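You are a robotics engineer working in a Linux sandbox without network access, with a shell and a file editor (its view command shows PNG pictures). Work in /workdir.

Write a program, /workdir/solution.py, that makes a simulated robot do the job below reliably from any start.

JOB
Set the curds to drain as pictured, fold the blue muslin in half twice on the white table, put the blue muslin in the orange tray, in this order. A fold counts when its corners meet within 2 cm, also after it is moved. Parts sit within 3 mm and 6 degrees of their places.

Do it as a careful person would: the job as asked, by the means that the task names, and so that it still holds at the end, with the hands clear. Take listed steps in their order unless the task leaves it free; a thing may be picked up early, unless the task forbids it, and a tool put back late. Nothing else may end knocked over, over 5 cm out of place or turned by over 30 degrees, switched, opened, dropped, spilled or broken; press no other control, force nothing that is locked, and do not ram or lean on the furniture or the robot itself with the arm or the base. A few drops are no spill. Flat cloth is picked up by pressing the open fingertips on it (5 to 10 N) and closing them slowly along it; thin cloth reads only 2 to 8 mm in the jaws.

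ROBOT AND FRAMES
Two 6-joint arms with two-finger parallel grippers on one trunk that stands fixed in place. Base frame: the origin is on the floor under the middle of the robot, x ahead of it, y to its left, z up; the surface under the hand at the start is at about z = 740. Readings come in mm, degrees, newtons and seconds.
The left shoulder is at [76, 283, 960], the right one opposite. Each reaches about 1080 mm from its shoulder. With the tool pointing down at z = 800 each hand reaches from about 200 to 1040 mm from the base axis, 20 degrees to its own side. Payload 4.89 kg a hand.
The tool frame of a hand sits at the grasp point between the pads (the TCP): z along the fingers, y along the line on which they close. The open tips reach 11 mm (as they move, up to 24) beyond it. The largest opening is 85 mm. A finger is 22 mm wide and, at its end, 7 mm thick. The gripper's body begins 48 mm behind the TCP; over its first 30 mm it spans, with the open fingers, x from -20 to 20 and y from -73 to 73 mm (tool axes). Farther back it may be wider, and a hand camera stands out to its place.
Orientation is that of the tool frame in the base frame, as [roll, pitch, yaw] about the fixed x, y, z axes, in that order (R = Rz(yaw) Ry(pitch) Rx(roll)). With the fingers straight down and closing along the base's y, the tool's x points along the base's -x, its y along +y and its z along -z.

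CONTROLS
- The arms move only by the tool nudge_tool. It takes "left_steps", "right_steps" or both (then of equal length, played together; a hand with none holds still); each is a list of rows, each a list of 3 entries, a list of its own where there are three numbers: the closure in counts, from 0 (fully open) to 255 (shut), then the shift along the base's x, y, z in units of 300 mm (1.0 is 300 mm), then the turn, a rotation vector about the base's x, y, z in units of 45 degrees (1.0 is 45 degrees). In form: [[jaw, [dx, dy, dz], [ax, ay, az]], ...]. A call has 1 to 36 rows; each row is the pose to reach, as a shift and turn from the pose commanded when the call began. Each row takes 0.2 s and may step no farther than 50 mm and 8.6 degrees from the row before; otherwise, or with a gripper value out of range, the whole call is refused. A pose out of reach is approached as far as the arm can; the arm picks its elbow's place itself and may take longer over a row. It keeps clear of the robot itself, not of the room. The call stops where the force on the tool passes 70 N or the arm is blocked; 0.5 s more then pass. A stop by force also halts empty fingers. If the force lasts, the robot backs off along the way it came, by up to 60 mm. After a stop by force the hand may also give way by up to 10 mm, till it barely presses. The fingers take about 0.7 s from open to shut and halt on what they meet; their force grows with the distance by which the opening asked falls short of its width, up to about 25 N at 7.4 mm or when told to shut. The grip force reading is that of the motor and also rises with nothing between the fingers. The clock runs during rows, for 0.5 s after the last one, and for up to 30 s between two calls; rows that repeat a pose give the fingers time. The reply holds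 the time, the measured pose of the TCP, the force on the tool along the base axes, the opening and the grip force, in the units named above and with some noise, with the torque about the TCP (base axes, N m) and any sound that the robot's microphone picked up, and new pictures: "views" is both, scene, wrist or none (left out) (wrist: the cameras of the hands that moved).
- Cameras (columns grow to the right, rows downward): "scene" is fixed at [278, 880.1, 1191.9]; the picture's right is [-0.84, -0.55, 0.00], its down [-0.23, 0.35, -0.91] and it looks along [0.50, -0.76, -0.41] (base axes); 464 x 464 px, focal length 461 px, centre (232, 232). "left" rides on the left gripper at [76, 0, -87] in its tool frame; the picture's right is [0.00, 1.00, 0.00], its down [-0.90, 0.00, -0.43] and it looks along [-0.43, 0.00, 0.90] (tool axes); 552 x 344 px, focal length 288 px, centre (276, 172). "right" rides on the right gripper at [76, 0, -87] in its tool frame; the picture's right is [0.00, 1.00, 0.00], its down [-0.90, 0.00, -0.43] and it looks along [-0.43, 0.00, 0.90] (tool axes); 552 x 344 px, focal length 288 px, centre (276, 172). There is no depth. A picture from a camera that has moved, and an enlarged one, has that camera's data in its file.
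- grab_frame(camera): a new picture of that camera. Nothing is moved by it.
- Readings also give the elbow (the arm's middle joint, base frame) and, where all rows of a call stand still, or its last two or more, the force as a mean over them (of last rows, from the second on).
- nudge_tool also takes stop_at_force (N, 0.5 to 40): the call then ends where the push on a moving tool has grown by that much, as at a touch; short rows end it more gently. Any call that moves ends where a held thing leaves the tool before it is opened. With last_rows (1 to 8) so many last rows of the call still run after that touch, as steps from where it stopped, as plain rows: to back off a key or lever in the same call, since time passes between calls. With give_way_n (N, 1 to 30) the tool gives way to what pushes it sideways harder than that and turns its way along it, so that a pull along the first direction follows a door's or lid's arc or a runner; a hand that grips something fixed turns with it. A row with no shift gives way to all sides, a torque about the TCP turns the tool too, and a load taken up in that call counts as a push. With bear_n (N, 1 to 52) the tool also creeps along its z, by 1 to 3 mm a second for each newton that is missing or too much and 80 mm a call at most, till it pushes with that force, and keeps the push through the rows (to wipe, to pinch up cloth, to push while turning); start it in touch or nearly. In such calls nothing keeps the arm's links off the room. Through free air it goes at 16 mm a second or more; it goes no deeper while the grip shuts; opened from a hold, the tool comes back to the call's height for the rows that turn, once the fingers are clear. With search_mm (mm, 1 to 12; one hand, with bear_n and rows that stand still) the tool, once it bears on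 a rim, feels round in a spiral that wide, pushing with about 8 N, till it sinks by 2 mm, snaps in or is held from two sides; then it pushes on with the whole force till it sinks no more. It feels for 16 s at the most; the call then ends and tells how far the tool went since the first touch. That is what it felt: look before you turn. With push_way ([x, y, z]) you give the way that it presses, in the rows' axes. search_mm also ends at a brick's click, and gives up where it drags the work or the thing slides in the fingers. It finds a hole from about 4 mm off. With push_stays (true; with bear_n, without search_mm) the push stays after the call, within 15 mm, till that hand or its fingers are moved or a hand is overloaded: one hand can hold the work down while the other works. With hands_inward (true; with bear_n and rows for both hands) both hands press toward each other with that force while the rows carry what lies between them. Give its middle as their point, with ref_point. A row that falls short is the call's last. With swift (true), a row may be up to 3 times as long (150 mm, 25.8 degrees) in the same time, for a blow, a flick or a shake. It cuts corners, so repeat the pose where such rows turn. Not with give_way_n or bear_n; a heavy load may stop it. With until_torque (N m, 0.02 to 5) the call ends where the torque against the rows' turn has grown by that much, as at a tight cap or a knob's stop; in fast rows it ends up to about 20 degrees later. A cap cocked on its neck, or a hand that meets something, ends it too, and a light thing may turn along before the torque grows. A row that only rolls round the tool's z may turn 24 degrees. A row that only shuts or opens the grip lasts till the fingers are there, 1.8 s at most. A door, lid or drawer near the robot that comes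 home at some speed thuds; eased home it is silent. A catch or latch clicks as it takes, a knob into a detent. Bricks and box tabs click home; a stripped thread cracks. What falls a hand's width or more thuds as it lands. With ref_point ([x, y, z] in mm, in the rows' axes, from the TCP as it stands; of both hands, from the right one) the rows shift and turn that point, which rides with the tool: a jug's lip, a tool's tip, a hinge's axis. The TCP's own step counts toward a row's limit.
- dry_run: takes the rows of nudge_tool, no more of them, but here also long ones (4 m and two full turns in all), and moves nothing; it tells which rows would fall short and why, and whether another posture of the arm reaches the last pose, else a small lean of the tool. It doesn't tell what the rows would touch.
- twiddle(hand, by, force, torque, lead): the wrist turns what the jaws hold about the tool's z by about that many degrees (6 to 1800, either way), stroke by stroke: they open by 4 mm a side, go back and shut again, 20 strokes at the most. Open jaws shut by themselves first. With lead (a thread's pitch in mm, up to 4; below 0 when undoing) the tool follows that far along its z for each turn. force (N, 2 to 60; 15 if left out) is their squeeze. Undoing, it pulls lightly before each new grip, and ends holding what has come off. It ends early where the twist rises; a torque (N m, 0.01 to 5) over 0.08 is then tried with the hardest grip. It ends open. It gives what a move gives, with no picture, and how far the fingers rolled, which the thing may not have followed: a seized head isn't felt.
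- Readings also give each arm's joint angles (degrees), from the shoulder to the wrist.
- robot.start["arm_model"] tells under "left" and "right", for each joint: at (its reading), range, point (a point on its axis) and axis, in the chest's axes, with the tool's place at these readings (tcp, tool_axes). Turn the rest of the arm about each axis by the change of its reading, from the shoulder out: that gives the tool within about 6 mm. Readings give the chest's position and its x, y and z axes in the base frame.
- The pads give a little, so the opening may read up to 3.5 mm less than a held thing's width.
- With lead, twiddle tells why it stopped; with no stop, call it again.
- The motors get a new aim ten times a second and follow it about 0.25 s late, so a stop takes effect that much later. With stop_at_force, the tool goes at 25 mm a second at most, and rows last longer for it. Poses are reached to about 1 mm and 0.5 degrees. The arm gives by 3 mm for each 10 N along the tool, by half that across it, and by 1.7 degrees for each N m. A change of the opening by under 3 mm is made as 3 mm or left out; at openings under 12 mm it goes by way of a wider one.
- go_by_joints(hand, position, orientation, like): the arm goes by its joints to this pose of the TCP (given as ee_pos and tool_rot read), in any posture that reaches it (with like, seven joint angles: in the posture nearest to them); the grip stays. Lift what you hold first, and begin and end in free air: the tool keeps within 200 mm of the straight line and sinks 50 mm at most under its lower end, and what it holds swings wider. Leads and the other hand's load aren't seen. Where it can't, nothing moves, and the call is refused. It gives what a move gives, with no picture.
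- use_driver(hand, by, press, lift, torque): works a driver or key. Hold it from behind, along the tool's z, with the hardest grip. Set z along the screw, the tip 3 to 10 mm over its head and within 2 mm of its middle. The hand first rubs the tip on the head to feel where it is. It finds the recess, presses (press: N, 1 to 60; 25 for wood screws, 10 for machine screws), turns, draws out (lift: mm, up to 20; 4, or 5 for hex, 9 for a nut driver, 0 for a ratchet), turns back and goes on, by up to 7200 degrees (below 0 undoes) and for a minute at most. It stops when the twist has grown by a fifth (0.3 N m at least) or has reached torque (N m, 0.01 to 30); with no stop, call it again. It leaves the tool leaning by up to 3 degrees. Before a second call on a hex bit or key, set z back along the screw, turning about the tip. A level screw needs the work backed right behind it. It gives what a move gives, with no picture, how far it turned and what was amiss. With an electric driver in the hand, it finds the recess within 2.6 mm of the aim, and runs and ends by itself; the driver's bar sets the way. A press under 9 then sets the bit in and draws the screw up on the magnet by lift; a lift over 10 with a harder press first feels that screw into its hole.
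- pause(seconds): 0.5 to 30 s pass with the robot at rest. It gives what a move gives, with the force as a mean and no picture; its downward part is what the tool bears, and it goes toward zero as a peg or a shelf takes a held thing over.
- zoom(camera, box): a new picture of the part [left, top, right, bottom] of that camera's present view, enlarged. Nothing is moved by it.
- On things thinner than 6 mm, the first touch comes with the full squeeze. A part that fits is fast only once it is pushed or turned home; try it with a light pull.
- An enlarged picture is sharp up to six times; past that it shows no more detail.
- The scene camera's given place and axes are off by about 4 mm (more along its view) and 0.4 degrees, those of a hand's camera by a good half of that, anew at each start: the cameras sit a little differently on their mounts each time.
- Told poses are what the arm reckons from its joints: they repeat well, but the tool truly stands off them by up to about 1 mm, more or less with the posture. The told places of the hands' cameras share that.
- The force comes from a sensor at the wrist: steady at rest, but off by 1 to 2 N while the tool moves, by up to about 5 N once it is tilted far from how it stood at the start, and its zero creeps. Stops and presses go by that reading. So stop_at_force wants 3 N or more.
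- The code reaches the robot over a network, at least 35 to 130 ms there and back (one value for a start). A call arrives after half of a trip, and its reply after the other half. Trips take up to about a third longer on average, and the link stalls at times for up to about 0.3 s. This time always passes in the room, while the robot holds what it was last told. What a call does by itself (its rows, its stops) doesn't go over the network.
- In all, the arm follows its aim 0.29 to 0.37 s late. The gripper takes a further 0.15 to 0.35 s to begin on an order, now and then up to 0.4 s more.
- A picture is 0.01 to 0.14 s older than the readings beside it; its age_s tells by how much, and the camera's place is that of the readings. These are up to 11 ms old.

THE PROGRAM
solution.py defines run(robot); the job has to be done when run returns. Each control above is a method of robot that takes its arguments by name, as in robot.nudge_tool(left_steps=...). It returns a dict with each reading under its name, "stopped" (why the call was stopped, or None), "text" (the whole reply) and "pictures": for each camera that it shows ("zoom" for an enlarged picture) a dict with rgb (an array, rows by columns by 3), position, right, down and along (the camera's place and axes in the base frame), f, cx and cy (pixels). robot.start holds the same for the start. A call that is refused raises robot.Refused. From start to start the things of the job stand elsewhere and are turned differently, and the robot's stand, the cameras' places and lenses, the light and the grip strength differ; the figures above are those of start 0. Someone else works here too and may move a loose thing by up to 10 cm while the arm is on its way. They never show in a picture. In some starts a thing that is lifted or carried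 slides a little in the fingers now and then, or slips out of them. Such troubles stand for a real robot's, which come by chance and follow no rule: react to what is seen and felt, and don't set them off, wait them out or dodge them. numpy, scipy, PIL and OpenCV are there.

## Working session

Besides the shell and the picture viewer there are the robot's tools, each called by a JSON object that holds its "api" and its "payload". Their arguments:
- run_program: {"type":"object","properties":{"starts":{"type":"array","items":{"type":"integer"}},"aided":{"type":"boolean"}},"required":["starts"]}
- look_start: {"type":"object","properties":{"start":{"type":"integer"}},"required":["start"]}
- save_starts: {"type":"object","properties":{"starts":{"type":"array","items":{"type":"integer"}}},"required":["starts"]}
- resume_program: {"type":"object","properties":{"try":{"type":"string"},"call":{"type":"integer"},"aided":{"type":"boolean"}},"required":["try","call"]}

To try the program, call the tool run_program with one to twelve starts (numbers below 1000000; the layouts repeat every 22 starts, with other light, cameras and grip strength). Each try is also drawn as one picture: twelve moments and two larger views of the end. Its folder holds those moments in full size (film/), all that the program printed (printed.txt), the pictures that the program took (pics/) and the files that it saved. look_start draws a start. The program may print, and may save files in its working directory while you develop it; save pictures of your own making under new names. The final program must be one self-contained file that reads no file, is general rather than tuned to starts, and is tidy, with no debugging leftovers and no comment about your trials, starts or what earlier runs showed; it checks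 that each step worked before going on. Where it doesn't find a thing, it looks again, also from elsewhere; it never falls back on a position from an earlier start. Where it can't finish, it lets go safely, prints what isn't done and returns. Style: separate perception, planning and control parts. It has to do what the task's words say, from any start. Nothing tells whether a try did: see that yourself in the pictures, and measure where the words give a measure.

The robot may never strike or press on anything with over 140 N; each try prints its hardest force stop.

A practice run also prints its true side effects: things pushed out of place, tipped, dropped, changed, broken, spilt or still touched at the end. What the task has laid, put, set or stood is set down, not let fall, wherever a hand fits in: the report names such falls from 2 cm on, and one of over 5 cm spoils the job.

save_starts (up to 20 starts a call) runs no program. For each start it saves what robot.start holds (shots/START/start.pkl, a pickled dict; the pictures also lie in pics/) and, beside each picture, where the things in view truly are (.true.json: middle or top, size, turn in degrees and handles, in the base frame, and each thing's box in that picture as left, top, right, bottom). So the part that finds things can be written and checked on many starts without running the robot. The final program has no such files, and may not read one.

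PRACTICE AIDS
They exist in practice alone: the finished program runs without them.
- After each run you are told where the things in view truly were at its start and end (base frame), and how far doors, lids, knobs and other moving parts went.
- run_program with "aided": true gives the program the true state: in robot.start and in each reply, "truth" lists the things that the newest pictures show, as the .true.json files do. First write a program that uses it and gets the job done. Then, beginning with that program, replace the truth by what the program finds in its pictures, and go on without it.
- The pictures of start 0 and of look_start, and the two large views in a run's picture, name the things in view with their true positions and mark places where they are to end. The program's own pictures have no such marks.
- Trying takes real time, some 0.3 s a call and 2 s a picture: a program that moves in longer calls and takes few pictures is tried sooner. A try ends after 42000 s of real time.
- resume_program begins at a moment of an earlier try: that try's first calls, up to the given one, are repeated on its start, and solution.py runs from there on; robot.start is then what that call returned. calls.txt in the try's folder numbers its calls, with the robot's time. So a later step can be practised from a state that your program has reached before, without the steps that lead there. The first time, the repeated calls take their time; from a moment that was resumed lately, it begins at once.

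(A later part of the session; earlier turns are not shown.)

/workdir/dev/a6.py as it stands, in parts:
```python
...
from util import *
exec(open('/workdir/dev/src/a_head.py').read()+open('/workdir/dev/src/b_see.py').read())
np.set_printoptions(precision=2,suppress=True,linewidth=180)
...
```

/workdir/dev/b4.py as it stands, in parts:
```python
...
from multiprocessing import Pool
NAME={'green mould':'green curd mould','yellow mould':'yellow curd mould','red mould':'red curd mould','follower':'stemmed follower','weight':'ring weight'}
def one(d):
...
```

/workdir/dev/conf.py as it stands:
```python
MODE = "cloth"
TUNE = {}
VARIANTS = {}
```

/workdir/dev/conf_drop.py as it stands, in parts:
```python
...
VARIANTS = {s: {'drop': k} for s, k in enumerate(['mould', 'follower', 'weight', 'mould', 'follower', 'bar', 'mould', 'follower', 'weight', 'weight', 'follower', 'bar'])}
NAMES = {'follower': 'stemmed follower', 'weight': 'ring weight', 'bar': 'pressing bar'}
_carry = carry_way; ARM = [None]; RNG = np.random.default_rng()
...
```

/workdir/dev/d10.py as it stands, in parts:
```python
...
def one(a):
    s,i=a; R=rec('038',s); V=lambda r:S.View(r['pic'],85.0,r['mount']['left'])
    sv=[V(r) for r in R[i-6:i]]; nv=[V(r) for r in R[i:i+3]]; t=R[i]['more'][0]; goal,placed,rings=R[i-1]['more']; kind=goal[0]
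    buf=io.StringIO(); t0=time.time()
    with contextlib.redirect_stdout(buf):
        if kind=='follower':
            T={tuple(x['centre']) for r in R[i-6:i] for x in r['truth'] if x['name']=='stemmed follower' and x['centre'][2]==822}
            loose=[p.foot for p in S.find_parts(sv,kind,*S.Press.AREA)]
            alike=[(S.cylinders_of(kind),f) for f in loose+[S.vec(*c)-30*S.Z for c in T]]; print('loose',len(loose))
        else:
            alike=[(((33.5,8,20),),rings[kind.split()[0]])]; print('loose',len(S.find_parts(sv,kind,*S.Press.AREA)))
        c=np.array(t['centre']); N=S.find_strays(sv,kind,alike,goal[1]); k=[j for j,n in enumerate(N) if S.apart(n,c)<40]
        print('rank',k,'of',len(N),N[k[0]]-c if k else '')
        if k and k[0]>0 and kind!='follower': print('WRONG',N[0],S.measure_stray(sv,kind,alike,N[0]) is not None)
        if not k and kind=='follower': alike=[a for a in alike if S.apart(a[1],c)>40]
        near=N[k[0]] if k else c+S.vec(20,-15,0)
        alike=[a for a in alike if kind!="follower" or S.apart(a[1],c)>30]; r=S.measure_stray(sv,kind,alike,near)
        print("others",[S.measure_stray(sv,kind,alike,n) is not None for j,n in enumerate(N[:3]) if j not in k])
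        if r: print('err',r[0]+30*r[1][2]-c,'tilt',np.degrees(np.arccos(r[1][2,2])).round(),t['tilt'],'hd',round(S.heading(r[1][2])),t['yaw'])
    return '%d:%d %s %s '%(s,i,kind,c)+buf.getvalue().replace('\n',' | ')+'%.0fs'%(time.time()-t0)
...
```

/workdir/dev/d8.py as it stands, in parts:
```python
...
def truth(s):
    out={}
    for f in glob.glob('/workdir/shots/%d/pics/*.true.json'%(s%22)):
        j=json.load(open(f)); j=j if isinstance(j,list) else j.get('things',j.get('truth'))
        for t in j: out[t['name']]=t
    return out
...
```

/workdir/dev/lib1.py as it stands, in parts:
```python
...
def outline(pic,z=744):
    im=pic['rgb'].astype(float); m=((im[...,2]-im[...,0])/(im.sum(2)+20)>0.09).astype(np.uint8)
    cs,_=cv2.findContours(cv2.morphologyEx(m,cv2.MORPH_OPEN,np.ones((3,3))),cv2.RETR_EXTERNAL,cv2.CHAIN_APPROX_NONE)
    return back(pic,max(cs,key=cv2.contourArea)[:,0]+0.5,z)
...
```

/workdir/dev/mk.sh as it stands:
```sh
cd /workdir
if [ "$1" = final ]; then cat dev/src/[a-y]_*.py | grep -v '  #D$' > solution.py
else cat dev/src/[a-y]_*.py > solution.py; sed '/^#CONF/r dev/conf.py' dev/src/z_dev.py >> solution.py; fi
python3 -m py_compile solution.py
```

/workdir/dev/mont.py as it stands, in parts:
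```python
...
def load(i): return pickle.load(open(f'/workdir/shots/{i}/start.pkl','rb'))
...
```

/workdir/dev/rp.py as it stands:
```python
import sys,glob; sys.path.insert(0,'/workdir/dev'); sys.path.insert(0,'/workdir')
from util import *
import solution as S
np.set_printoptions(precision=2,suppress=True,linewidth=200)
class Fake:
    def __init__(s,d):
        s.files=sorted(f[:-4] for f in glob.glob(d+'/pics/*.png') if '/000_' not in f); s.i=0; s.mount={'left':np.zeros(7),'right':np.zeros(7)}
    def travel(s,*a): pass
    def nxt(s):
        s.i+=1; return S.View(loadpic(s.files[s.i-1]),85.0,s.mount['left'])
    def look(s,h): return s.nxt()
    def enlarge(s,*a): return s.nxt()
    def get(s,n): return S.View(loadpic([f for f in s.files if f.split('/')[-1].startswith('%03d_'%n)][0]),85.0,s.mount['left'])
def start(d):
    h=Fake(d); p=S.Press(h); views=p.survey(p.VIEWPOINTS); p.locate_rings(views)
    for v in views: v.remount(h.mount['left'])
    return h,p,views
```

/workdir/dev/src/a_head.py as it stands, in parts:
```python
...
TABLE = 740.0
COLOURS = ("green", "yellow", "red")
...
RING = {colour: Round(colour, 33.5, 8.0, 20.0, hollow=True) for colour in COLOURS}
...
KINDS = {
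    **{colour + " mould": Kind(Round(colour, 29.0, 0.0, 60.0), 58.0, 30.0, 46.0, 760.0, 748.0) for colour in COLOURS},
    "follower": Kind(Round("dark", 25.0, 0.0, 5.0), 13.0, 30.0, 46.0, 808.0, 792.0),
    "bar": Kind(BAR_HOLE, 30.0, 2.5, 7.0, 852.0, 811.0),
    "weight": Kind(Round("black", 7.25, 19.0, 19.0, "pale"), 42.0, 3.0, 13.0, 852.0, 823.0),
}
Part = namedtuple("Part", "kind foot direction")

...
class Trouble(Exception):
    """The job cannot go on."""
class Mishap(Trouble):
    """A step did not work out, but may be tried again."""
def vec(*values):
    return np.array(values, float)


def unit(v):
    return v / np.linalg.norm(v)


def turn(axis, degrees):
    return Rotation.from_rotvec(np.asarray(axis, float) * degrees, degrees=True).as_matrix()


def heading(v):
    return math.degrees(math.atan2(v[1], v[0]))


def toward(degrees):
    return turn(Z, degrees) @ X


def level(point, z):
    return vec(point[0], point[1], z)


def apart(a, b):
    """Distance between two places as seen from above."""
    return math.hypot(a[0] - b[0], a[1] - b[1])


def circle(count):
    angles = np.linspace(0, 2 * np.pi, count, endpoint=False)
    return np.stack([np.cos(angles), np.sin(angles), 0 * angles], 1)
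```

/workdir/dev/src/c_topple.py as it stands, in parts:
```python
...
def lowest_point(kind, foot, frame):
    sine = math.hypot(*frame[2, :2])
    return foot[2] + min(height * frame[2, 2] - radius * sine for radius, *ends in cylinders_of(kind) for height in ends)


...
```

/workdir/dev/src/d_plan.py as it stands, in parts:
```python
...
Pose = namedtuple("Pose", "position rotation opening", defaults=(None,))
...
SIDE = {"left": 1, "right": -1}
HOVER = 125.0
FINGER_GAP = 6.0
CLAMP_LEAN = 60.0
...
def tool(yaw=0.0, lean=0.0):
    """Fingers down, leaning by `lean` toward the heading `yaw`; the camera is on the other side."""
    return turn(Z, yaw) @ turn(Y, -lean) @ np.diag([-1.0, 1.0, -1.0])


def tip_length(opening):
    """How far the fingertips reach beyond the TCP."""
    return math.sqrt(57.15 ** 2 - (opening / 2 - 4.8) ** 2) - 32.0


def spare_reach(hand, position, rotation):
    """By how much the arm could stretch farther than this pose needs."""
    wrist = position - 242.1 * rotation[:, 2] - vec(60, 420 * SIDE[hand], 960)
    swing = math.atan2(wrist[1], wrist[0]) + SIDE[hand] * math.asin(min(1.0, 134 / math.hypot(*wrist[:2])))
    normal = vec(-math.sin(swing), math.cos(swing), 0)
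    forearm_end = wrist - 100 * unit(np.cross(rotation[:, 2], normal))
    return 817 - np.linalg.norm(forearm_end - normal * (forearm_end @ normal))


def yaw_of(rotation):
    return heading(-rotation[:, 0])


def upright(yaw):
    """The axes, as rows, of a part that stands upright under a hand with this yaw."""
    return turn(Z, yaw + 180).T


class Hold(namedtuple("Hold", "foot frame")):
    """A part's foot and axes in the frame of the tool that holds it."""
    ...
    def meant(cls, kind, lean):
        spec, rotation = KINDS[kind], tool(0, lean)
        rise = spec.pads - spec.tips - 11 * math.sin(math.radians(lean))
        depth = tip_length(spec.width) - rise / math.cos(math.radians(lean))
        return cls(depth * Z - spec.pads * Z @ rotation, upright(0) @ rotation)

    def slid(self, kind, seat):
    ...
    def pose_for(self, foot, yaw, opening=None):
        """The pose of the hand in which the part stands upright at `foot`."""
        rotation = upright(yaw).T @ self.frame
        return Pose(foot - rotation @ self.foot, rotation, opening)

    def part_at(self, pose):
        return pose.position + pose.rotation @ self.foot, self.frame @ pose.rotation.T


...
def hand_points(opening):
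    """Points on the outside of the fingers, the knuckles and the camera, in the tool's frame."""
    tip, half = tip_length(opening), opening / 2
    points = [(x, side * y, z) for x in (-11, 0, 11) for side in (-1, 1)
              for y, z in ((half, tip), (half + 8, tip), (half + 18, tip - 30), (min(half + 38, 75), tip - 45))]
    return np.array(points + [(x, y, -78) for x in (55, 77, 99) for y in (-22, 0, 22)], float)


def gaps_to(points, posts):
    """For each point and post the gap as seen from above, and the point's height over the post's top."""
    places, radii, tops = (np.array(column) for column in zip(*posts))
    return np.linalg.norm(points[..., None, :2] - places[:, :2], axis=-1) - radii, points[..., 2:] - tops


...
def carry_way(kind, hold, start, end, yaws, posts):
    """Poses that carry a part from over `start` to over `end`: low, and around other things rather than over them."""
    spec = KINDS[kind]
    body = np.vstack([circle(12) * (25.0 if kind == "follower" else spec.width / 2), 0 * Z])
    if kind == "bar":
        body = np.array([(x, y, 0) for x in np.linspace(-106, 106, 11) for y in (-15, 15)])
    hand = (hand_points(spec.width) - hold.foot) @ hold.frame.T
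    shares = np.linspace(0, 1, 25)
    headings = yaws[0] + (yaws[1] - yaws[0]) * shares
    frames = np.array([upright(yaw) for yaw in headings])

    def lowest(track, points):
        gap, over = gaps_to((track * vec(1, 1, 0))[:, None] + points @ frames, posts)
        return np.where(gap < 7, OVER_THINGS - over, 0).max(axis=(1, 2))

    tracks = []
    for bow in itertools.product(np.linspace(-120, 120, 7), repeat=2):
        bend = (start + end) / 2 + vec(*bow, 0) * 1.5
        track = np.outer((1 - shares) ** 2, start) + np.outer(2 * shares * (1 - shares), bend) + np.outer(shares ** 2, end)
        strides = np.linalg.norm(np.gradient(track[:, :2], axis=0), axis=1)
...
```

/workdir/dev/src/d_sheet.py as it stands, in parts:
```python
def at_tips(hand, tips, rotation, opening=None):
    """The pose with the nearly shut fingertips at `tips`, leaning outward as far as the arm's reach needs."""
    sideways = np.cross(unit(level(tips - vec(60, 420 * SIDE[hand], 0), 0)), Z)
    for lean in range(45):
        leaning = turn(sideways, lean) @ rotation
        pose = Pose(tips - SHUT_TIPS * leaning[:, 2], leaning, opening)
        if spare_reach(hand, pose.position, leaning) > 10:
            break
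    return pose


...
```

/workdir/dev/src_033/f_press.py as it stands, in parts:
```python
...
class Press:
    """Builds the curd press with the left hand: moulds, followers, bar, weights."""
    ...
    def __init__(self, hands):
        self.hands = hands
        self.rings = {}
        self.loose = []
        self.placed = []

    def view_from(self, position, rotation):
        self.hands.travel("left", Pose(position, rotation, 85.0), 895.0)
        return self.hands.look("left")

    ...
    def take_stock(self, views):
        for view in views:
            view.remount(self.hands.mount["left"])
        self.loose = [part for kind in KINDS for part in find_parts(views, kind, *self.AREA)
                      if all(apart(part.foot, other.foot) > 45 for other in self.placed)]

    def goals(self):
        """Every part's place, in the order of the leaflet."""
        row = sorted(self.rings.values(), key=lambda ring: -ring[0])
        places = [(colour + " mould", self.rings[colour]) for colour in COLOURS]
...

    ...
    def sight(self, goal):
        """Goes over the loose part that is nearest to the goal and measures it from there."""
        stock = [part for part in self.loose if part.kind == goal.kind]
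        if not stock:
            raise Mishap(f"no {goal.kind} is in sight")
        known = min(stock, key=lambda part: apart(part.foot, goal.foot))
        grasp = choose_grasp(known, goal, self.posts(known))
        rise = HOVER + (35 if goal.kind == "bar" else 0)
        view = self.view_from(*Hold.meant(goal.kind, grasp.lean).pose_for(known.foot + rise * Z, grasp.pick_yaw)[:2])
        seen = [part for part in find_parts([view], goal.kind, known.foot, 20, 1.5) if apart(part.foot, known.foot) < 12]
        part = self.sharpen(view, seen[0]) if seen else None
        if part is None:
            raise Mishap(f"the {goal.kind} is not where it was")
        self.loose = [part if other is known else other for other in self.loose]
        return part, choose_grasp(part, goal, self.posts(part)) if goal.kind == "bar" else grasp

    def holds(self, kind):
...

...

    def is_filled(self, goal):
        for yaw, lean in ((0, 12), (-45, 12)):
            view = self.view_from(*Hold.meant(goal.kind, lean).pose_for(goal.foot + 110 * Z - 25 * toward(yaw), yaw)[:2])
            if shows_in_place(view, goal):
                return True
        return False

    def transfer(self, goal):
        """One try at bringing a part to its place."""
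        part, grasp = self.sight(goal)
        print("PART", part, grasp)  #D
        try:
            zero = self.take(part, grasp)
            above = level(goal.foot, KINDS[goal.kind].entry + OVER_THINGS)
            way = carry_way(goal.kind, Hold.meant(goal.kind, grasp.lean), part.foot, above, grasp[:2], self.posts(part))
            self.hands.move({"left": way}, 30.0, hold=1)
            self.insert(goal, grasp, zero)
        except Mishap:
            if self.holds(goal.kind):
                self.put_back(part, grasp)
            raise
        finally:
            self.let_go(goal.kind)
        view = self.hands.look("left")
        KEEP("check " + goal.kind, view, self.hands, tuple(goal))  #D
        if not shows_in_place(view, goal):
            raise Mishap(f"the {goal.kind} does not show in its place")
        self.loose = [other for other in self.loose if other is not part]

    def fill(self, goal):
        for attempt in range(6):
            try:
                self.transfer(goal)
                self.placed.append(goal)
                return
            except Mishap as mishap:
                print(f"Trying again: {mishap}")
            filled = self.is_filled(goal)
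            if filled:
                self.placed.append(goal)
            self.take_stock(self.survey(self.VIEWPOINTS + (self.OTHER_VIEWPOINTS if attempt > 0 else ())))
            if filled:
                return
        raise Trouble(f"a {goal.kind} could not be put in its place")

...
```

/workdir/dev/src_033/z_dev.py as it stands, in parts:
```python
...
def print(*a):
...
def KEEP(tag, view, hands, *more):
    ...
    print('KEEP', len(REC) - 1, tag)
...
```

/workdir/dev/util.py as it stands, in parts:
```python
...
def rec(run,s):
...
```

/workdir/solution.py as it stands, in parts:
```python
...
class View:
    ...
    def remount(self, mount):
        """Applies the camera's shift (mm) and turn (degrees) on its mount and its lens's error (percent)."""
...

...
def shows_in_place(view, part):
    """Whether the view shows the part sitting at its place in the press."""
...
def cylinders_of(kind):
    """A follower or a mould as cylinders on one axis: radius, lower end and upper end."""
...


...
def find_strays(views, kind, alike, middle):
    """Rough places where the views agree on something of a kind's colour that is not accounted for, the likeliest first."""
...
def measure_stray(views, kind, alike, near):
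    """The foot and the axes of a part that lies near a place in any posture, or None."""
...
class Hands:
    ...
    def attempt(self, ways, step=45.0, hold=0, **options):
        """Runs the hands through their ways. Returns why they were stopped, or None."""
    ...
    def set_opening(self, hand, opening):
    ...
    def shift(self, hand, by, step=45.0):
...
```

```bash
cd /workdir; cp -r dev/src dev/src_038; python3 - <<'EOF'
def sub(p,a,b):
    s=open(p).read(); assert s.count(a)==1,(p,a,s.count(a)); open(p,'w').write(s.replace(a,b))
P='dev/src/d_plan.py'
sub(P,'''def spare_reach(hand, position, rotation):
    """By how much the arm could stretch farther than this pose needs."""
    wrist = position - 242.1 * rotation[:, 2] - vec(60, 420 * SIDE[hand], 960)
    swing = math.atan2(wrist[1], wrist[0]) + SIDE[hand] * math.asin(min(1.0, 134 / math.hypot(*wrist[:2])))
    normal = vec(-math.sin(swing), math.cos(swing), 0)
    forearm_end = wrist - 100 * unit(np.cross(rotation[:, 2], normal))
    return 817 - np.linalg.norm(forearm_end - normal * (forearm_end @ normal))
''','''def forearm_end(hand, position, rotation):
    """Where the forearm ends for a pose of the TCP, and the normal of the plane in which the arm bends."""
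    wrist = position - 242.1 * rotation[:, 2]
    x, y, _ = wrist - SHOULDERS[hand]
    swing = math.atan2(y, x) + SIDE[hand] * math.asin(min(1.0, 134 / math.hypot(x, y)))
    normal = vec(-math.sin(swing), math.cos(swing), 0)
    return wrist - 100 * unit(np.cross(rotation[:, 2], normal)), normal


def spare_reach(hand, position, rotation):
    """By how much the arm could stretch farther than this pose needs."""
    end, normal = forearm_end(hand, position, rotation)
    return 817 - np.linalg.norm(np.cross(end - SHOULDERS[hand], normal))
''')
sub(P,'''HOVER = 125.0
''','''SHOULDERS = {hand: vec(60, 420 * side, 960) for hand, side in SIDE.items()}
HOVER = 125.0
''')
sub('dev/src/d_sheet.py','tips - vec(60, 420 * SIDE[hand], 0), 0','tips - SHOULDERS[hand], 0')
sub(P,'''        spec, rotation = KINDS[kind], tool(0, lean)
        rise = spec.pads - spec.tips - 11 * math.sin(math.radians(lean))
        depth = tip_length(spec.width) - rise / math.cos(math.radians(lean))
        return cls(depth * Z - spec.pads * Z @ rotation, upright(0) @ rotation)
''','''        spec = KINDS[kind]
        rise = spec.pads - spec.tips - 11 * math.sin(math.radians(lean))
        return cls.at(kind, lean, spec.pads, rise / math.cos(math.radians(lean)))

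    @classmethod
    def at(cls, kind, lean, height, beyond):
        """The fingers cross the part's axis at a height over its foot, and their tips reach so far beyond it."""
        rotation = tool(0, lean)
        return cls((tip_length(KINDS[kind].width) - beyond) * Z - height * Z @ rotation, upright(0) @ rotation)
''')
sub(P,'''        rotation = upright(yaw).T @ self.frame
        return Pose(foot - rotation @ self.foot, rotation, opening)
''','''        return self.pose_with(foot, upright(yaw), opening)

    def pose_with(self, foot, frame, opening=None):
        """The pose of the hand in which the part has that foot and those axes."""
        rotation = frame.T @ self.frame
        return Pose(foot - rotation @ self.foot, rotation, opening)
''')
open('dev/src/d_right.py','w').write('''def free_spot(posts, middle):
    """A place on the table near `middle` with as much room around it as can be had."""
    ticks = np.arange(-100, 101, 10.0)
    spots = (middle + ticks[:, None, None] * X + 1.3 * ticks[:, None] * Y).reshape(-1, 3)
    gaps, over = gaps_to(spots, posts)
    room = np.minimum((gaps + 0.5 * over).min(1), 70)
    return spots[np.argmax(room - 0.05 * np.linalg.norm(spots - middle, axis=1))]


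def awkwardness(pose, opening, posts):
    """How ill a leaning pose suits the left arm: infinite if it is out of reach or meets something."""
    lean, yaw = math.degrees(math.acos(min(1.0, -pose.rotation[2, 2]))), abs(yaw_of(pose.rotation))
    if lean > 56 or yaw > 125 or spare_reach("left", pose.position + 90 * Z, pose.rotation) < 8:
        return math.inf
    local = np.vstack([hand_points(opening)] + [circle(8) * 42 - Z * back for back in (90, 130, 180, 240)])
    end = forearm_end("left", pose.position, pose.rotation)[0]
    points = np.vstack([pose.position + local @ pose.rotation.T, end + circle(8) * 40 - 45 * Z])
    behind = np.minimum((pose.position - points) @ pose.rotation[:, 2] + tip_length(opening), 100)
    gap = np.maximum(*gaps_to(points, posts)).min()
    if gap < 0 or np.any(points[:, 2] < TABLE + 3 + 0.1 * behind):
        return math.inf
    return 6 * max(0.0, 10 - gap) + 0.3 * lean + 0.1 * yaw


def plan_righting(kind, foot, frame, spot, posts):
    """Poses for gripping a part that has that foot and those axes, and for standing it on a spot; or None.

    Where the hand cannot lean far enough, the part is set on its edge, from which it rocks onto its foot.
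    """
    height, beyond, steepest = (32.0, 6.0, 40) if kind == "follower" else (44.0, 12.0, 30)
    radius, opening = KINDS[kind].outline.radius, KINDS[kind].width + 2 * FINGER_GAP
    plans = []
    for lean in range(-95, 96, 5):
        hold = Hold.at(kind, lean, height, beyond)
        picks = [hold.pose_with(foot, turn(Z, spin) @ frame, opening) for spin in range(0, 360, 6)]
        cost, pick = min(((awkwardness(pose, opening, posts), pose) for pose in picks), key=lambda option: option[0])
        if cost == math.inf:
            continue
        for yaw, tilt in itertools.product(range(-120, 121, 15), range(0, steepest + 1, 10)):
            ahead = toward(yaw) * math.copysign(radius, lean)
            tip = turn(np.cross(Z, ahead) / radius, tilt)
            place = hold.pose_with(spot + ahead - tip @ ahead, upright(yaw) @ tip.T)
            plans.append((cost + awkwardness(place, opening, posts) + tilt + 0.02 * tilt ** 2, pick, place))
    cost, *poses = min(plans, key=lambda plan: plan[0], default=(math.inf,))
    return poses if cost < math.inf else None


''')
F='dev/src/f_press.py'
sub(F,'''        self.placed = []

''','''        self.placed = []
        self.views = []
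        self.doubted = None

''')
sub(F,'''            view.remount(self.hands.mount["left"])
        self.loose = [''','''            view.remount(self.hands.mount["left"])
        self.views = views
        self.loose = [''')
sub(F,'''        rise = HOVER + (35 if goal.kind == "bar" else 0)
        view = self.view_from(*Hold.meant(goal.kind, grasp.lean).pose_for(known.foot + rise * Z, grasp.pick_yaw)[:2])
''','''        pose = Hold.meant(goal.kind, grasp.lean).pose_for(known.foot + HOVER * Z, grasp.pick_yaw)
        if goal.kind == "bar":
            pose = at_tips("left", known.foot + 140 * Z, tool(grasp.pick_yaw))
        view = self.view_from(*pose[:2])
''')
sub(F,'''        if part is None:
            raise Mishap(f"the {goal.kind} is not where it was")
''','''        if part is None:
            self.doubted = known
            raise Mishap(f"the {goal.kind} is not where it was")
''')
s=open(F).read(); a=s.index('    def is_filled'); b=s.index('    def transfer')
s=s[:a]+'''    def is_filled(self, goal):
        poses = [Hold.meant(goal.kind, 12).pose_for(goal.foot + 110 * Z - 25 * toward(yaw), yaw) for yaw in (0, -45)]
        verdicts = (shows_in_place(self.view_from(*pose[:2]), goal) for pose in poses)
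        return all(verdicts) if goal.kind in TOPPLING else any(verdicts)

    def locate_stray(self, goal):
        """The foot and the axes of a part for this goal that stands neither in the press nor on the table, or None."""
        kind = goal.kind
        alike = [(cylinders_of(kind), part.foot) for part in self.loose + self.placed if part.kind == kind]
        if len(alike) >= sum(other.kind == kind for other in self.goals()):
            return None
        if kind != "follower":
            ring = RING[KINDS[kind].outline.colour]
            alike = [(((ring.radius, ring.low, ring.high),), self.rings[ring.colour])]
        guesses = find_strays(self.views, kind, alike, goal.foot)[:3]
        rough = next(filter(None, (measure_stray(self.views, kind, alike, near) for near in guesses)), None)
        if not rough:
            return None
        middle, along = rough[0] + 30 * rough[1][2], (heading(rough[1][2]) + 90) % 180 - 90
        views = self.views[:3]
        for yaw in (along, along - math.copysign(90, along)):
            tips = np.minimum(level(middle, 885) - 60 * toward(yaw), self.AREA[0] + vec(110, 250, 200))
            views.append(self.view_from(*at_tips("left", tips, tool(yaw, 15))[:2]))
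            KEEP("stray", views[-1], self.hands, rough)  #D
        return measure_stray(views, kind, alike, middle)

    def set_upright(self, goal):
        """Stands a part that has toppled, or is perched on something, on a free spot of the table."""
        hands, kind = self.hands, goal.kind
        if self.doubted:
            self.loose = [part for part in self.loose if apart(part.foot, self.doubted.foot) > 10]
            self.doubted = None
        stray, posts = self.locate_stray(goal), self.posts(None)
        spot = free_spot(posts, self.AREA[0] + vec(-30, 80, 0))
        plan = stray and plan_righting(kind, *stray, spot, posts)
        print("RIGHT", stray and (stray[0] + 30 * stray[1][2], stray[1][2] * 100), spot, plan and [(p.position, yaw_of(p.rotation), p.rotation[:, 2] * 100) for p in plan])  #D
        if not plan:
            return
        pick, place = plan
        safe = max([pick.position[2]] + [post.top for post in posts]) + 70
        hands.travel("left", pick._replace(position=pick.position - 55 * pick.rotation[:, 2]))
        try:
            hands.attempt({"left": [pick]}, 5.0, stop_at_force=6)
            hands.set_opening("left", KINDS[kind].width - 10)
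            if not self.holds(kind):
                raise Mishap(f"the stray {kind} is not in the fingers")
            hands.travel("left", place._replace(position=place.position + 15 * Z), safe)
            hands.attempt({"left": [place._replace(position=place.position - 10 * Z)]}, 2.2, stop_at_force=5)
        finally:
            hands.set_opening("left", max(KINDS[kind].width, hands.opening("left")) + 14)
            hands.shift("left", -50 * hands.pose("left").rotation[:, 2], 12.0)
        self.loose.append(Part(kind, spot, 0.0))

'''+s[b:]
open(F,'w').write(s)
sub(F,'''        for attempt in range(6):
            try:
                self.transfer(goal)
''','''        for attempt in range(7):
            try:
                if attempt > 0 and goal.kind in TOPPLING:
                    self.set_upright(goal)
                self.transfer(goal)
''')
sub('dev/src/a_head.py','''Part = namedtuple''','''TOPPLING = [kind for kind in KINDS if kind not in ("bar", "weight")]
Part = namedtuple''')
EOF
cat dev/src/[a-y]_*.py > solution.py; cat > dev/d11.py <<'EOF'
from rp import *
import time
def layout(s,kind):
    R=rec('038',s); T={}
    j=[t for r in R if r['tag']=='survey' for t in r['truth']]
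    p=S.Press(None); p.rings={'green':S.vec(759,105,740),'yellow':S.vec(845,105,740),'red':S.vec(931,105,740)}
    seen=[]
    for f in glob.glob('/workdir/shots/%d/pics/*.true.json'%s):
        j=json.load(open(f)); j=j if isinstance(j,list) else j.get('things',j.get('truth'))
        for t in j:
            k={'stemmed follower':'follower','ring weight':'weight','pressing bar':'bar'}.get(t['name'],t['name'].replace('curd ',''))
            if k in S.KINDS and t['centre'] not in seen: seen.append(t['centre']); p.loose.append(S.Part(k,S.level(t['centre'],740),t['yaw']))
    G=p.goals(); n=3 if kind=='follower' else S.COLOURS.index(kind.split()[0])
    p.placed=G[:n]; p.loose=[x for x in p.loose if x.kind not in [g.kind for g in p.placed]]
    p.loose.remove([x for x in p.loose if x.kind==kind][0])
    return p
rng=np.random.default_rng(0)
for n in range(40):
    kind=['follower','green mould','follower','red mould'][n%4]; s=int(rng.integers(12)); p=layout(s,kind); posts=p.posts(None)
    while True:
        hd=rng.uniform(-180,180); c=S.vec(rng.uniform(680,1000),rng.uniform(150,420),756 if kind=='follower' else 769)
        fr=(S.turn(S.Z,hd)@S.turn(S.Y,109 if kind=='follower' else 90)).T; foot=c-30*fr[2]
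        if S.gaps_to(np.array([foot,c,foot+60*fr[2]]),posts)[0].min()>(18 if kind=='follower' else 29): break
    t=time.time(); spot=S.free_spot(posts,p.AREA[0]+S.vec(-30,80,0)); r=S.plan_righting(kind,foot,fr,spot,posts)
    o='%s %d %s hd %d spot %s '%(kind,s,c[:2].round(),hd,spot[:2])
    if r:
        L=lambda q:np.degrees(np.arccos(-q.rotation[2,2]))*-np.sign(q.rotation[2,0]); ax=r[1].rotation@r[0].rotation.T@fr[2]
        o+='pick yaw %d lean %d | place yaw %d lean %d tilt %d'%(S.yaw_of(r[0].rotation),L(r[0]),S.yaw_of(r[1].rotation),L(r[1]),np.degrees(np.arccos(min(1,ax[2]))))
    print(o,'%.1fs'%(time.time()-t))
EOF
cd dev; python3 d11.py
```

```text
follower 10 [693. 154.] hd -82 spot [750. 265.] pick yaw 98 lean 18 | place yaw 29 lean -54 tilt 40 0.2s
green mould 7 [853. 231.] hd 130 spot [730. 460.] pick yaw -49 lean 39 | place yaw 0 lean -50 tilt 0 0.5s
follower 5 [720. 331.] hd -169 spot [760. 330.] pick yaw 10 lean 44 | place yaw 45 lean -55 tilt 10 0.2sTraceback (most recent call last):
  File "/workdir/dev/d11.py", line 24, in <module>
    t=time.time(); spot=S.free_spot(posts,p.AREA[0]+S.vec(-30,80,0)); r=S.plan_righting(kind,foot,fr,spot,posts)
                                                                        ~~~~~~~~~~~~~~~^^^^^^^^^^^^^^^^^^^^^^^^^
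  File "/workdir/solution.py", line 787, in plan_righting
    cost, pick = min(((awkwardness(pose, opening, posts), pose) for pose in picks), key=lambda option: option[0])
                 ~~~^^^^^^^^^^^^^^^^^^^^^^^^^^^^^^^^^^^^^^^^^^^^^^^^^^^^^^^^^^^^^^^^^^^^^^^^^^^^^^^^^^^^^^^^^^^^^
  File "/workdir/solution.py", line 787, in <genexpr>
    cost, pick = min(((awkwardness(pose, opening, posts), pose) for pose in picks), key=lambda option: option[0])
                       ~~~~~~~~~~~^^^^^^^^^^^^^^^^^^^^^^
  File "/workdir/solution.py", line 763, in awkwardness
    lean, yaw = math.degrees(math.acos(min(1.0, -pose.rotation[2, 2]))), abs(yaw_of(pose.rotation))
                             ~~~~~~~~~^^^^^^^^^^^^^^^^^^^^^^^^^^^^^^^^
ValueError: math domain error
```

```bash
cd /workdir; sed -i 's/math.degrees(math.acos(min(1.0, -pose.rotation\[2, 2\])))/math.degrees(math.acos(np.clip(-pose.rotation[2, 2], -1, 1)))/' dev/src/d_right.py; cat dev/src/[a-y]_*.py > solution.py; cd dev; python3 d11.py
```

```text
follower 10 [693. 154.] hd -82 spot [750. 265.] pick yaw 98 lean 18 | place yaw 29 lean -54 tilt 40 0.3s
green mould 7 [853. 231.] hd 130 spot [730. 460.] pick yaw -49 lean 39 | place yaw 0 lean -50 tilt 0 0.6s
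follower 5 [720. 331.] hd -169 spot [760. 330.] pick yaw 10 lean 44 | place yaw 45 lean -55 tilt 10 0.3s
red mould 5 [788. 191.] hd -158 spot [720. 460.] pick yaw 25 lean 23 | place yaw 0 lean -55 tilt 19 0.3s
follower 10 [881. 400.] hd -142 spot [750. 265.] pick yaw 37 lean 44 | place yaw 45 lean -55 tilt 9 0.2s
green mould 5 [994. 408.] hd 130 spot [720. 460.] pick yaw -37 lean 46 | place yaw 0 lean -45 tilt 0 0.6s
follower 4 [754. 367.] hd -7 spot [760. 330.] pick yaw -7 lean -39 | place yaw 0 lean 50 tilt 20 0.3s
red mould 1 [880. 409.] hd 114 spot [870. 460.] pick yaw 114 lean -49 | place yaw 0 lean 39 tilt 0 0.7s
follower 7 [943. 262.] hd -164 spot [790. 252.] pick yaw 15 lean 44 | place yaw -74 lean -55 tilt 9 0.2s
green mould 4 [739. 410.] hd 175 spot [720. 434.] pick yaw 0 lean 35 | place yaw 0 lean -55 tilt 0 0.3s
follower 0 [930. 281.] hd 177 spot [780. 317.] pick yaw -1 lean 24 | place yaw 45 lean -55 tilt 30 0.2s
red mould 9 [961. 173.] hd -27 spot [720. 460.]  0.0s
follower 9 [752. 248.] hd 106 spot [750. 239.] pick yaw 106 lean -49 | place yaw 0 lean 49 tilt 9 0.4s
green mould 8 [994. 378.] hd 115 spot [700. 460.] pick yaw -54 lean 41 | place yaw 0 lean -50 tilt 0 0.5s
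follower 0 [992. 286.] hd 172 spot [780. 317.] pick yaw -7 lean 23 | place yaw 45 lean -55 tilt 30 0.2s
red mould 5 [792. 196.] hd 178 spot [720. 460.] pick yaw 7 lean 30 | place yaw 0 lean -55 tilt 10 0.2s
follower 3 [821. 309.] hd 91 spot [780. 252.] pick yaw 91 lean -49 | place yaw 0 lean 49 tilt 9 0.4s
green mould 4 [732. 389.] hd -171 spot [720. 434.] pick yaw 8 lean 45 | place yaw 0 lean -45 tilt 0 0.3s
follower 2 [976. 191.] hd 177 spot [770. 460.] pick yaw -2 lean 43 | place yaw -45 lean -55 tilt 9 0.2s
red mould 9 [833. 219.] hd 30 spot [720. 460.] pick yaw 22 lean -36 | place yaw 0 lean 45 tilt 10 0.2s
follower 2 [866. 202.] hd -173 spot [770. 460.] pick yaw 6 lean 39 | place yaw -29 lean -50 tilt 20 0.2s
green mould 0 [997. 221.] hd -63 spot [700. 460.]  0.1s
follower 4 [948. 360.] hd 174 spot [760. 330.] pick yaw -5 lean 43 | place yaw 45 lean -55 tilt 10 0.3s
red mould 9 [882. 246.] hd 139 spot [720. 460.] pick yaw -48 lean 36 | place yaw -15 lean -55 tilt 0 0.5s
follower 1 [929. 196.] hd -98 spot [870. 460.] pick yaw -97 lean -29 | place yaw 0 lean 50 tilt 30 0.2s
green mould 6 [715. 319.] hd 93 spot [700. 460.] pick yaw -74 lean 46 | place yaw 0 lean -45 tilt 0 0.6s
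follower 2 [743. 412.] hd 70 spot [770. 460.] pick yaw 70 lean -49 | place yaw 0 lean 49 tilt 9 0.4s
red mould 4 [702. 359.] hd -110 spot [720. 434.] pick yaw 79 lean 34 | place yaw 0 lean -49 tilt 10 0.6s
follower 8 [774. 225.] hd -36 spot [760. 252.] pick yaw -36 lean -34 | place yaw 0 lean 55 tilt 19 0.2s
green mould 9 [835. 199.] hd -175 spot [720. 460.] pick yaw 9 lean 40 | place yaw 0 lean -50 tilt 0 0.3s
follower 11 [1000.  360.] hd -5 spot [750. 239.]  0.0s
red mould 11 [727. 226.] hd 80 spot [730. 460.] pick yaw 66 lean -51 | place yaw 0 lean 39 tilt 0 0.6s
follower 2 [778. 212.] hd -33 spot [770. 460.] pick yaw -33 lean -29 | place yaw 0 lean 50 tilt 30 0.2s
green mould 8 [720. 379.] hd 114 spot [700. 460.] pick yaw -53 lean 46 | place yaw 0 lean -45 tilt 0 0.6s
follower 7 [783. 192.] hd 124 spot [790. 252.] pick yaw 124 lean -49 | place yaw 0 lean 49 tilt 9 0.4s
red mould 3 [974. 228.] hd 177 spot [700. 460.] pick yaw 1 lean 35 | place yaw 0 lean -55 tilt 0 0.2s
follower 3 [775. 311.] hd -109 spot [780. 252.] pick yaw -109 lean -54 | place yaw 0 lean 45 tilt 10 0.4s
green mould 9 [886. 207.] hd 116 spot [720. 460.] pick yaw 99 lean -55 | place yaw 0 lean 34 tilt 0 0.5s
follower 6 [738. 359.] hd -168 spot [780. 291.] pick yaw 11 lean 44 | place yaw 45 lean -55 tilt 9 0.2s
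red mould 1 [861. 202.] hd -174 spot [870. 460.] pick yaw 13 lean 30 | place yaw -75 lean -55 tilt 10 0.2s
```

```bash
cd /workdir; python3 - <<'EOF'
def sub(p,a,b):
    s=open(p).read(); assert s.count(a)==1,(p,a,s.count(a)); open(p,'w').write(s.replace(a,b))
P='dev/src/d_right.py'
sub(P,'spare_reach("left", pose.position + 90 * Z, pose.rotation) < 8','spare_reach("left", pose.position, pose.rotation) < 6')
sub(P,'range(-95, 96, 5)','range(-110, 111, 5)')
sub(P,'''        for yaw, tilt in itertools''','''        nearer = pick._replace(position=pick.position + spot - level(foot + 30 * frame[2], lowest_point(kind, foot, frame)))
        plans.append((cost + awkwardness(nearer, opening, posts) + 1000, pick, nearer))
        for yaw, tilt in itertools''')
sub(P,'''    Where the hand cannot lean far enough, the part is set on its edge, from which it rocks onto its foot.
''','''    Where the hand cannot lean far enough, the part is set on its edge, from which it rocks onto its foot.
    Where even that fails, it is only moved to the spot as it lies.
''')
EOF
cat > dev/conf_drop2.py <<'EOF'
MODE = "press"; TUNE = {}
VARIANTS = {0: dict(lay='mould', end='follower'), 3: dict(drop='mould', end='follower'), 10: dict(drop='follower', end='bar'), 4: dict(lay='follower', end='bar')}
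NAMES = {'follower': 'stemmed follower', 'weight': 'ring weight', 'bar': 'pressing bar'}
_carry = carry_way; ARM = [None]; RNG = np.random.default_rng()
def carry_way(kind, hold, start, end, yaws, posts):
    way = _carry(kind, hold, start, end, yaws, posts)
    if ARM[0] is None or ARM[0] == 'lay': return way
    dist = np.array([apart(hold.part_at(p)[0], end) for p in way]); k = int(np.abs(dist - ARM[0]).argmin()); ARM[0] = None
    print('DROP', kind, k, dist[k].round(), hold.part_at(way[k])[0])
    return way[:k] + [p._replace(opening=KINDS[kind].width + 9) for p in (way + way[-1:] * 3)[k:k + 3]]
_take = Press.take
def take(self, part, grasp):
    zero = _take(self, part, grasp)
    if ARM[0] != 'lay': return zero
    ARM[0] = None; hold = Hold.meant(part.kind, grasp.lean); posts = self.posts(part); hands = self.hands
    for n in range(3000):
        spot = vec(RNG.uniform(680, 1000), RNG.uniform(170, 470), TABLE); rot = tool(RNG.uniform(-120, 120), RNG.choice([-55, 45]))
        foot, frame = hold.part_at(Pose(spot, rot)); pose = Pose(spot + Z * (TABLE - lowest_point(part.kind, foot, frame)), rot)
        if frame[2, 2] < (0.55 if part.kind == 'follower' else 0.62) and gaps_to(np.array([foot, foot + 60 * unit(level(frame[2], 0))]), posts)[0].min() > 33 and awkwardness(pose, KINDS[part.kind].width + 14, posts) < 50 and spare_reach('left', level(spot, 900), rot) > 10: break
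    else: return zero
    print('LAY', part.kind, spot, round(heading(frame[2])))
    hands.travel('left', pose._replace(position=pose.position + 10 * Z), 900); hands.attempt({'left': [pose._replace(position=pose.position - 8 * Z)]}, 2.2, stop_at_force=5)
    hands.set_opening('left', KINDS[part.kind].width + 14); hands.shift('left', -60 * rot[:, 2] + 20 * Z, 15.0)
    raise Mishap('laid')
Press.take = take
_fill = Press.fill
def fill(self, goal):
    if TUNE.get('end') == goal.kind: raise Trouble('study over')
    short = goal.kind.split()[-1]
    ARM[0] = 'lay' if short in TUNE.get('lay', '') else RNG.uniform(15, 50) if short in TUNE.get('drop', '') else None
    _fill(self, goal); print('FILLED', goal.kind)
Press.fill = fill
EOF
cp dev/conf_drop2.py dev/conf.py; sh dev/mk.sh
```

```text
(no output)
```

{"api": "run_program", "payload": {"starts": [0,3,10,4], "aided": true}}

```text
start 0: the program ran to its end; ended at 529 s after 265 calls; force stops 0; side effects: none; picture: runs/039_start0/film.png
truly, at the start (base frame, mm): green curd mould middle [851.0, 190.0, 770.0], turned -96.0 degrees; stemmed follower middle [787.0, 323.0, 770.0], turned -85.0 degrees; ring weight middle [772.0, 421.0, 750.0], turned -90.0 degrees; yellow curd mould middle [937.0, 199.0, 770.0], turned -91.0 degrees; stemmed follower middle [772.0, 215.0, 770.0], turned -78.0 degrees; ring weight middle [865.0, 404.0, 750.0], turned -60.0 degrees; red curd mould middle [652.0, 107.0, 770.0], turned -90.0 degrees; stemmed follower middle [888.0, 331.0, 770.0], turned -89.0 degrees; ring weight middle [954.0, 401.0, 750.0], turned -82.0 degrees; pressing bar middle [679.0, 297.0, 746.0], turned -73.0 degrees; blue muslin middle [836.0, -121.0, 740.0], its own corners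 [[681.0, 38.0, 741.0], [678.0, -265.0, 741.0], [982.0, -273.0, 741.0], [984.0, 29.0, 742.0]], 100% lying open; white table top [950.0, -70.0, 740.0], turned -90.0 degrees; cloth tray top [800.0, -436.0, 744.0], turned -72.0 degrees; orange tray middle [800.0, -436.0, 755.0], turned -72.0 degrees
truly, at the end (base frame, mm): green curd mould middle [759.0, 106.0, 778.0], turned -72.0 degrees; stemmed follower middle [785.0, 331.0, 770.0], turned -82.0 degrees; ring weight middle [772.0, 421.0, 750.0], turned -90.0 degrees; yellow curd mould middle [845.0, 105.0, 778.0], turned -91.0 degrees; stemmed follower middle [772.0, 215.0, 770.0], turned -78.0 degrees; ring weight middle [865.0, 404.0, 750.0], turned -60.0 degrees; red curd mould middle [860.0, 253.0, 768.0], turned 19.0 degrees; stemmed follower middle [888.0, 331.0, 770.0], turned -89.0 degrees; ring weight middle [954.0, 401.0, 750.0], turned -82.0 degrees; pressing bar middle [679.0, 297.0, 746.0], turned -73.0 degrees; blue muslin middle [836.0, -121.0, 740.0], its own corners [[681.0, 38.0, 741.0], [678.0, -265.0, 741.0], [982.0, -273.0, 741.0], [984.0, 29.0, 742.0]], 100% lying open; white table top [950.0, -70.0, 740.0], turned -90.0 degrees; cloth tray top [800.0, -436.0, 744.0], turned -72.0 degrees; orange tray middle [800.0, -436.0, 755.0], turned -72.0 degrees; leaflet middle [1096.0, 175.0, 873.0], turned -92.0 degrees
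  return _methods._mean(a, axis=axis, dtype=dtype,
  ret = um.true_divide(

start 3: the program ran to its end; ended at 486 s after 236 calls; force stops 0; side effects: none; picture: runs/039_start3/film.png
truly, at the start (base frame, mm): green curd mould middle [847.0, 181.0, 770.0], turned -78.0 degrees; stemmed follower middle [749.0, 284.0, 770.0], turned -84.0 degrees; ring weight middle [766.0, 387.0, 750.0], turned -63.0 degrees; yellow curd mould middle [938.0, 202.0, 770.0], turned -104.0 degrees; stemmed follower middle [874.0, 311.0, 770.0], turned -86.0 degrees; ring weight middle [855.0, 408.0, 750.0], turned -119.0 degrees; red curd mould middle [752.0, 192.0, 770.0], turned -90.0 degrees; stemmed follower middle [1021.0, 283.0, 770.0], turned -80.0 degrees; ring weight middle [956.0, 383.0, 750.0], turned -77.0 degrees; pressing bar middle [682.0, 245.0, 746.0], turned -85.0 degrees; blue muslin middle [836.0, -121.0, 740.0], its own corners [[681.0, 38.0, 741.0], [678.0, -265.0, 741.0], [982.0, -273.0, 741.0], [984.0, 29.0, 742.0]], 100% lying open; white table top [950.0, -70.0, 740.0], turned -90.0 degrees; cloth tray top [867.0, -447.0, 744.0], turned -114.0 degrees; old wedge middle [717.0, 764.0, 752.0], turned 10.0 degrees; mustard portion middle [600.0, 765.0, 752.0], turned -90.0 degrees
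truly, at the end (base frame, mm): green curd mould middle [758.0, 105.0, 778.0], turned -67.0 degrees; stemmed follower middle [749.0, 284.0, 770.0], turned -84.0 degrees; ring weight middle [766.0, 387.0, 750.0], turned -63.0 degrees; yellow curd mould middle [845.0, 105.0, 778.0], turned 176.0 degrees; stemmed follower middle [874.0, 311.0, 770.0], turned -86.0 degrees; ring weight middle [855.0, 408.0, 750.0], turned -119.0 degrees; red curd mould middle [931.0, 105.0, 786.0], turned -66.0 degrees; ring weight middle [956.0, 383.0, 750.0], turned -77.0 degrees; pressing bar middle [682.0, 245.0, 746.0], turned -85.0 degrees; blue muslin middle [836.0, -121.0, 740.0], its own corners [[681.0, 38.0, 741.0], [678.0, -265.0, 741.0], [982.0, -273.0, 741.0], [984.0, 29.0, 742.0]], 100% lying open; white table top [950.0, -70.0, 740.0], turned -90.0 degrees; cloth tray top [867.0, -447.0, 744.0], turned -114.0 degrees; orange tray middle [867.0, -447.0, 755.0], turned -114.0 degrees; leaflet middle [1113.0, -7.0, 873.0], turned -86.0 degrees

start 10: the program ran to its end; ended at 432 s after 242 calls; force stops 0; side effects: none; picture: runs/039_start10/film.png
truly, at the start (base frame, mm): green curd mould middle [854.0, 186.0, 770.0], turned -90.0 degrees; stemmed follower middle [781.0, 291.0, 770.0], turned -109.0 degrees; ring weight middle [848.0, 442.0, 750.0], turned -80.0 degrees; yellow curd mould middle [950.0, 187.0, 770.0], turned -105.0 degrees; stemmed follower middle [861.0, 289.0, 770.0], turned -99.0 degrees; ring weight middle [783.0, 366.0, 750.0], turned -81.0 degrees; red curd mould middle [755.0, 205.0, 770.0], turned -89.0 degrees; stemmed follower middle [955.0, 281.0, 770.0], turned -83.0 degrees; ring weight middle [957.0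, 375.0, 750.0], turned -82.0 degrees; pressing bar middle [634.0, 242.0, 746.0], turned -91.0 degrees; blue muslin middle [836.0, -121.0, 740.0], its own corners [[681.0, 38.0, 741.0], [678.0, -265.0, 741.0], [982.0, -273.0, 741.0], [984.0, 29.0, 742.0]], 100% lying open; white table top [950.0, -70.0, 740.0], turned -90.0 degrees; cloth tray top [800.0, -442.0, 744.0], turned -120.0 degrees
truly, at the end (base frame, mm): green curd mould middle [759.0, 105.0, 778.0], turned -90.0 degrees; stemmed follower middle [759.0, 105.0, 822.0], turned -166.0 degrees; ring weight middle [848.0, 442.0, 750.0], turned -80.0 degrees; yellow curd mould middle [845.0, 105.0, 778.0], turned -105.0 degrees; stemmed follower middle [845.0, 105.0, 822.0], turned -103.0 degrees; ring weight middle [783.0, 366.0, 750.0], turned -82.0 degrees; red curd mould middle [931.0, 104.0, 778.0], turned -90.0 degrees; stemmed follower middle [931.0, 103.0, 822.0], turned -68.0 degrees; ring weight middle [957.0, 375.0, 750.0], turned -82.0 degrees; pressing bar middle [634.0, 242.0, 746.0], turned -91.0 degrees; blue muslin middle [836.0, -121.0, 740.0], its own corners [[681.0, 38.0, 741.0], [678.0, -265.0, 741.0], [982.0, -273.0, 741.0], [984.0, 29.0, 742.0]], 100% lying open; white table top [950.0, -70.0, 740.0], turned -90.0 degrees; cloth tray top [800.0, -442.0, 744.0], turned -120.0 degrees; orange tray middle [800.0, -442.0, 755.0], turned -120.0 degrees; leaflet middle [1106.0, 179.0, 873.0], turned -89.0 degrees

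start 4: the program ran to its end; ended at 455 s after 216 calls; force stops 0; side effects: none; picture: runs/039_start4/film.png
truly, at the start (base frame, mm): green curd mould middle [850.0, 182.0, 770.0], turned -93.0 degrees; stemmed follower middle [752.0, 331.0, 770.0], turned -62.0 degrees; ring weight middle [841.0, 433.0, 750.0], turned -109.0 degrees; yellow curd mould middle [941.0, 187.0, 770.0], turned -105.0 degrees; stemmed follower middle [855.0, 262.0, 770.0], turned -91.0 degrees; ring weight middle [864.0, 361.0, 750.0], turned -74.0 degrees; red curd mould middle [765.0, 194.0, 770.0], turned -88.0 degrees; stemmed follower middle [945.0, 280.0, 770.0], turned -70.0 degrees; ring weight middle [970.0, 400.0, 750.0], turned -108.0 degrees; pressing bar middle [661.0, 228.0, 746.0], turned -76.0 degrees; blue muslin middle [836.0, -121.0, 740.0], its own corners [[681.0, 38.0, 741.0], [678.0, -265.0, 741.0], [982.0, -273.0, 741.0], [984.0, 30.0, 742.0]], 100% lying open; white table top [950.0, -70.0, 740.0], turned -90.0 degrees; cloth tray top [872.0, -462.0, 744.0], turned -65.0 degrees
truly, at the end (base frame, mm): green curd mould middle [759.0, 104.0, 778.0], turned -93.0 degrees; stemmed follower middle [845.0, 105.0, 822.0], turned -62.0 degrees; ring weight middle [841.0, 433.0, 750.0], turned -109.0 degrees; yellow curd mould middle [845.0, 105.0, 778.0], turned -105.0 degrees; stemmed follower middle [700.0, 390.0, 756.0], turned -159.0 degrees; ring weight middle [864.0, 361.0, 750.0], turned -74.0 degrees; red curd mould middle [930.0, 105.0, 778.0], turned -59.0 degrees; stemmed follower middle [930.0, 105.0, 822.0], turned -70.0 degrees; ring weight middle [970.0, 400.0, 750.0], turned -108.0 degrees; pressing bar middle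 [661.0, 228.0, 746.0], turned -76.0 degrees; blue muslin middle [836.0, -121.0, 740.0], its own corners [[681.0, 38.0, 741.0], [678.0, -265.0, 741.0], [982.0, -273.0, 741.0], [984.0, 30.0, 742.0]], 100% lying open; white table top [950.0, -70.0, 740.0], turned -90.0 degrees; cloth tray top [872.0, -462.0, 744.0], turned -65.0 degrees; orange tray middle [872.0, -462.0, 755.0], turned -65.0 degrees; leaflet middle [1101.0, 139.0, 873.0], turned -91.0 degrees
```

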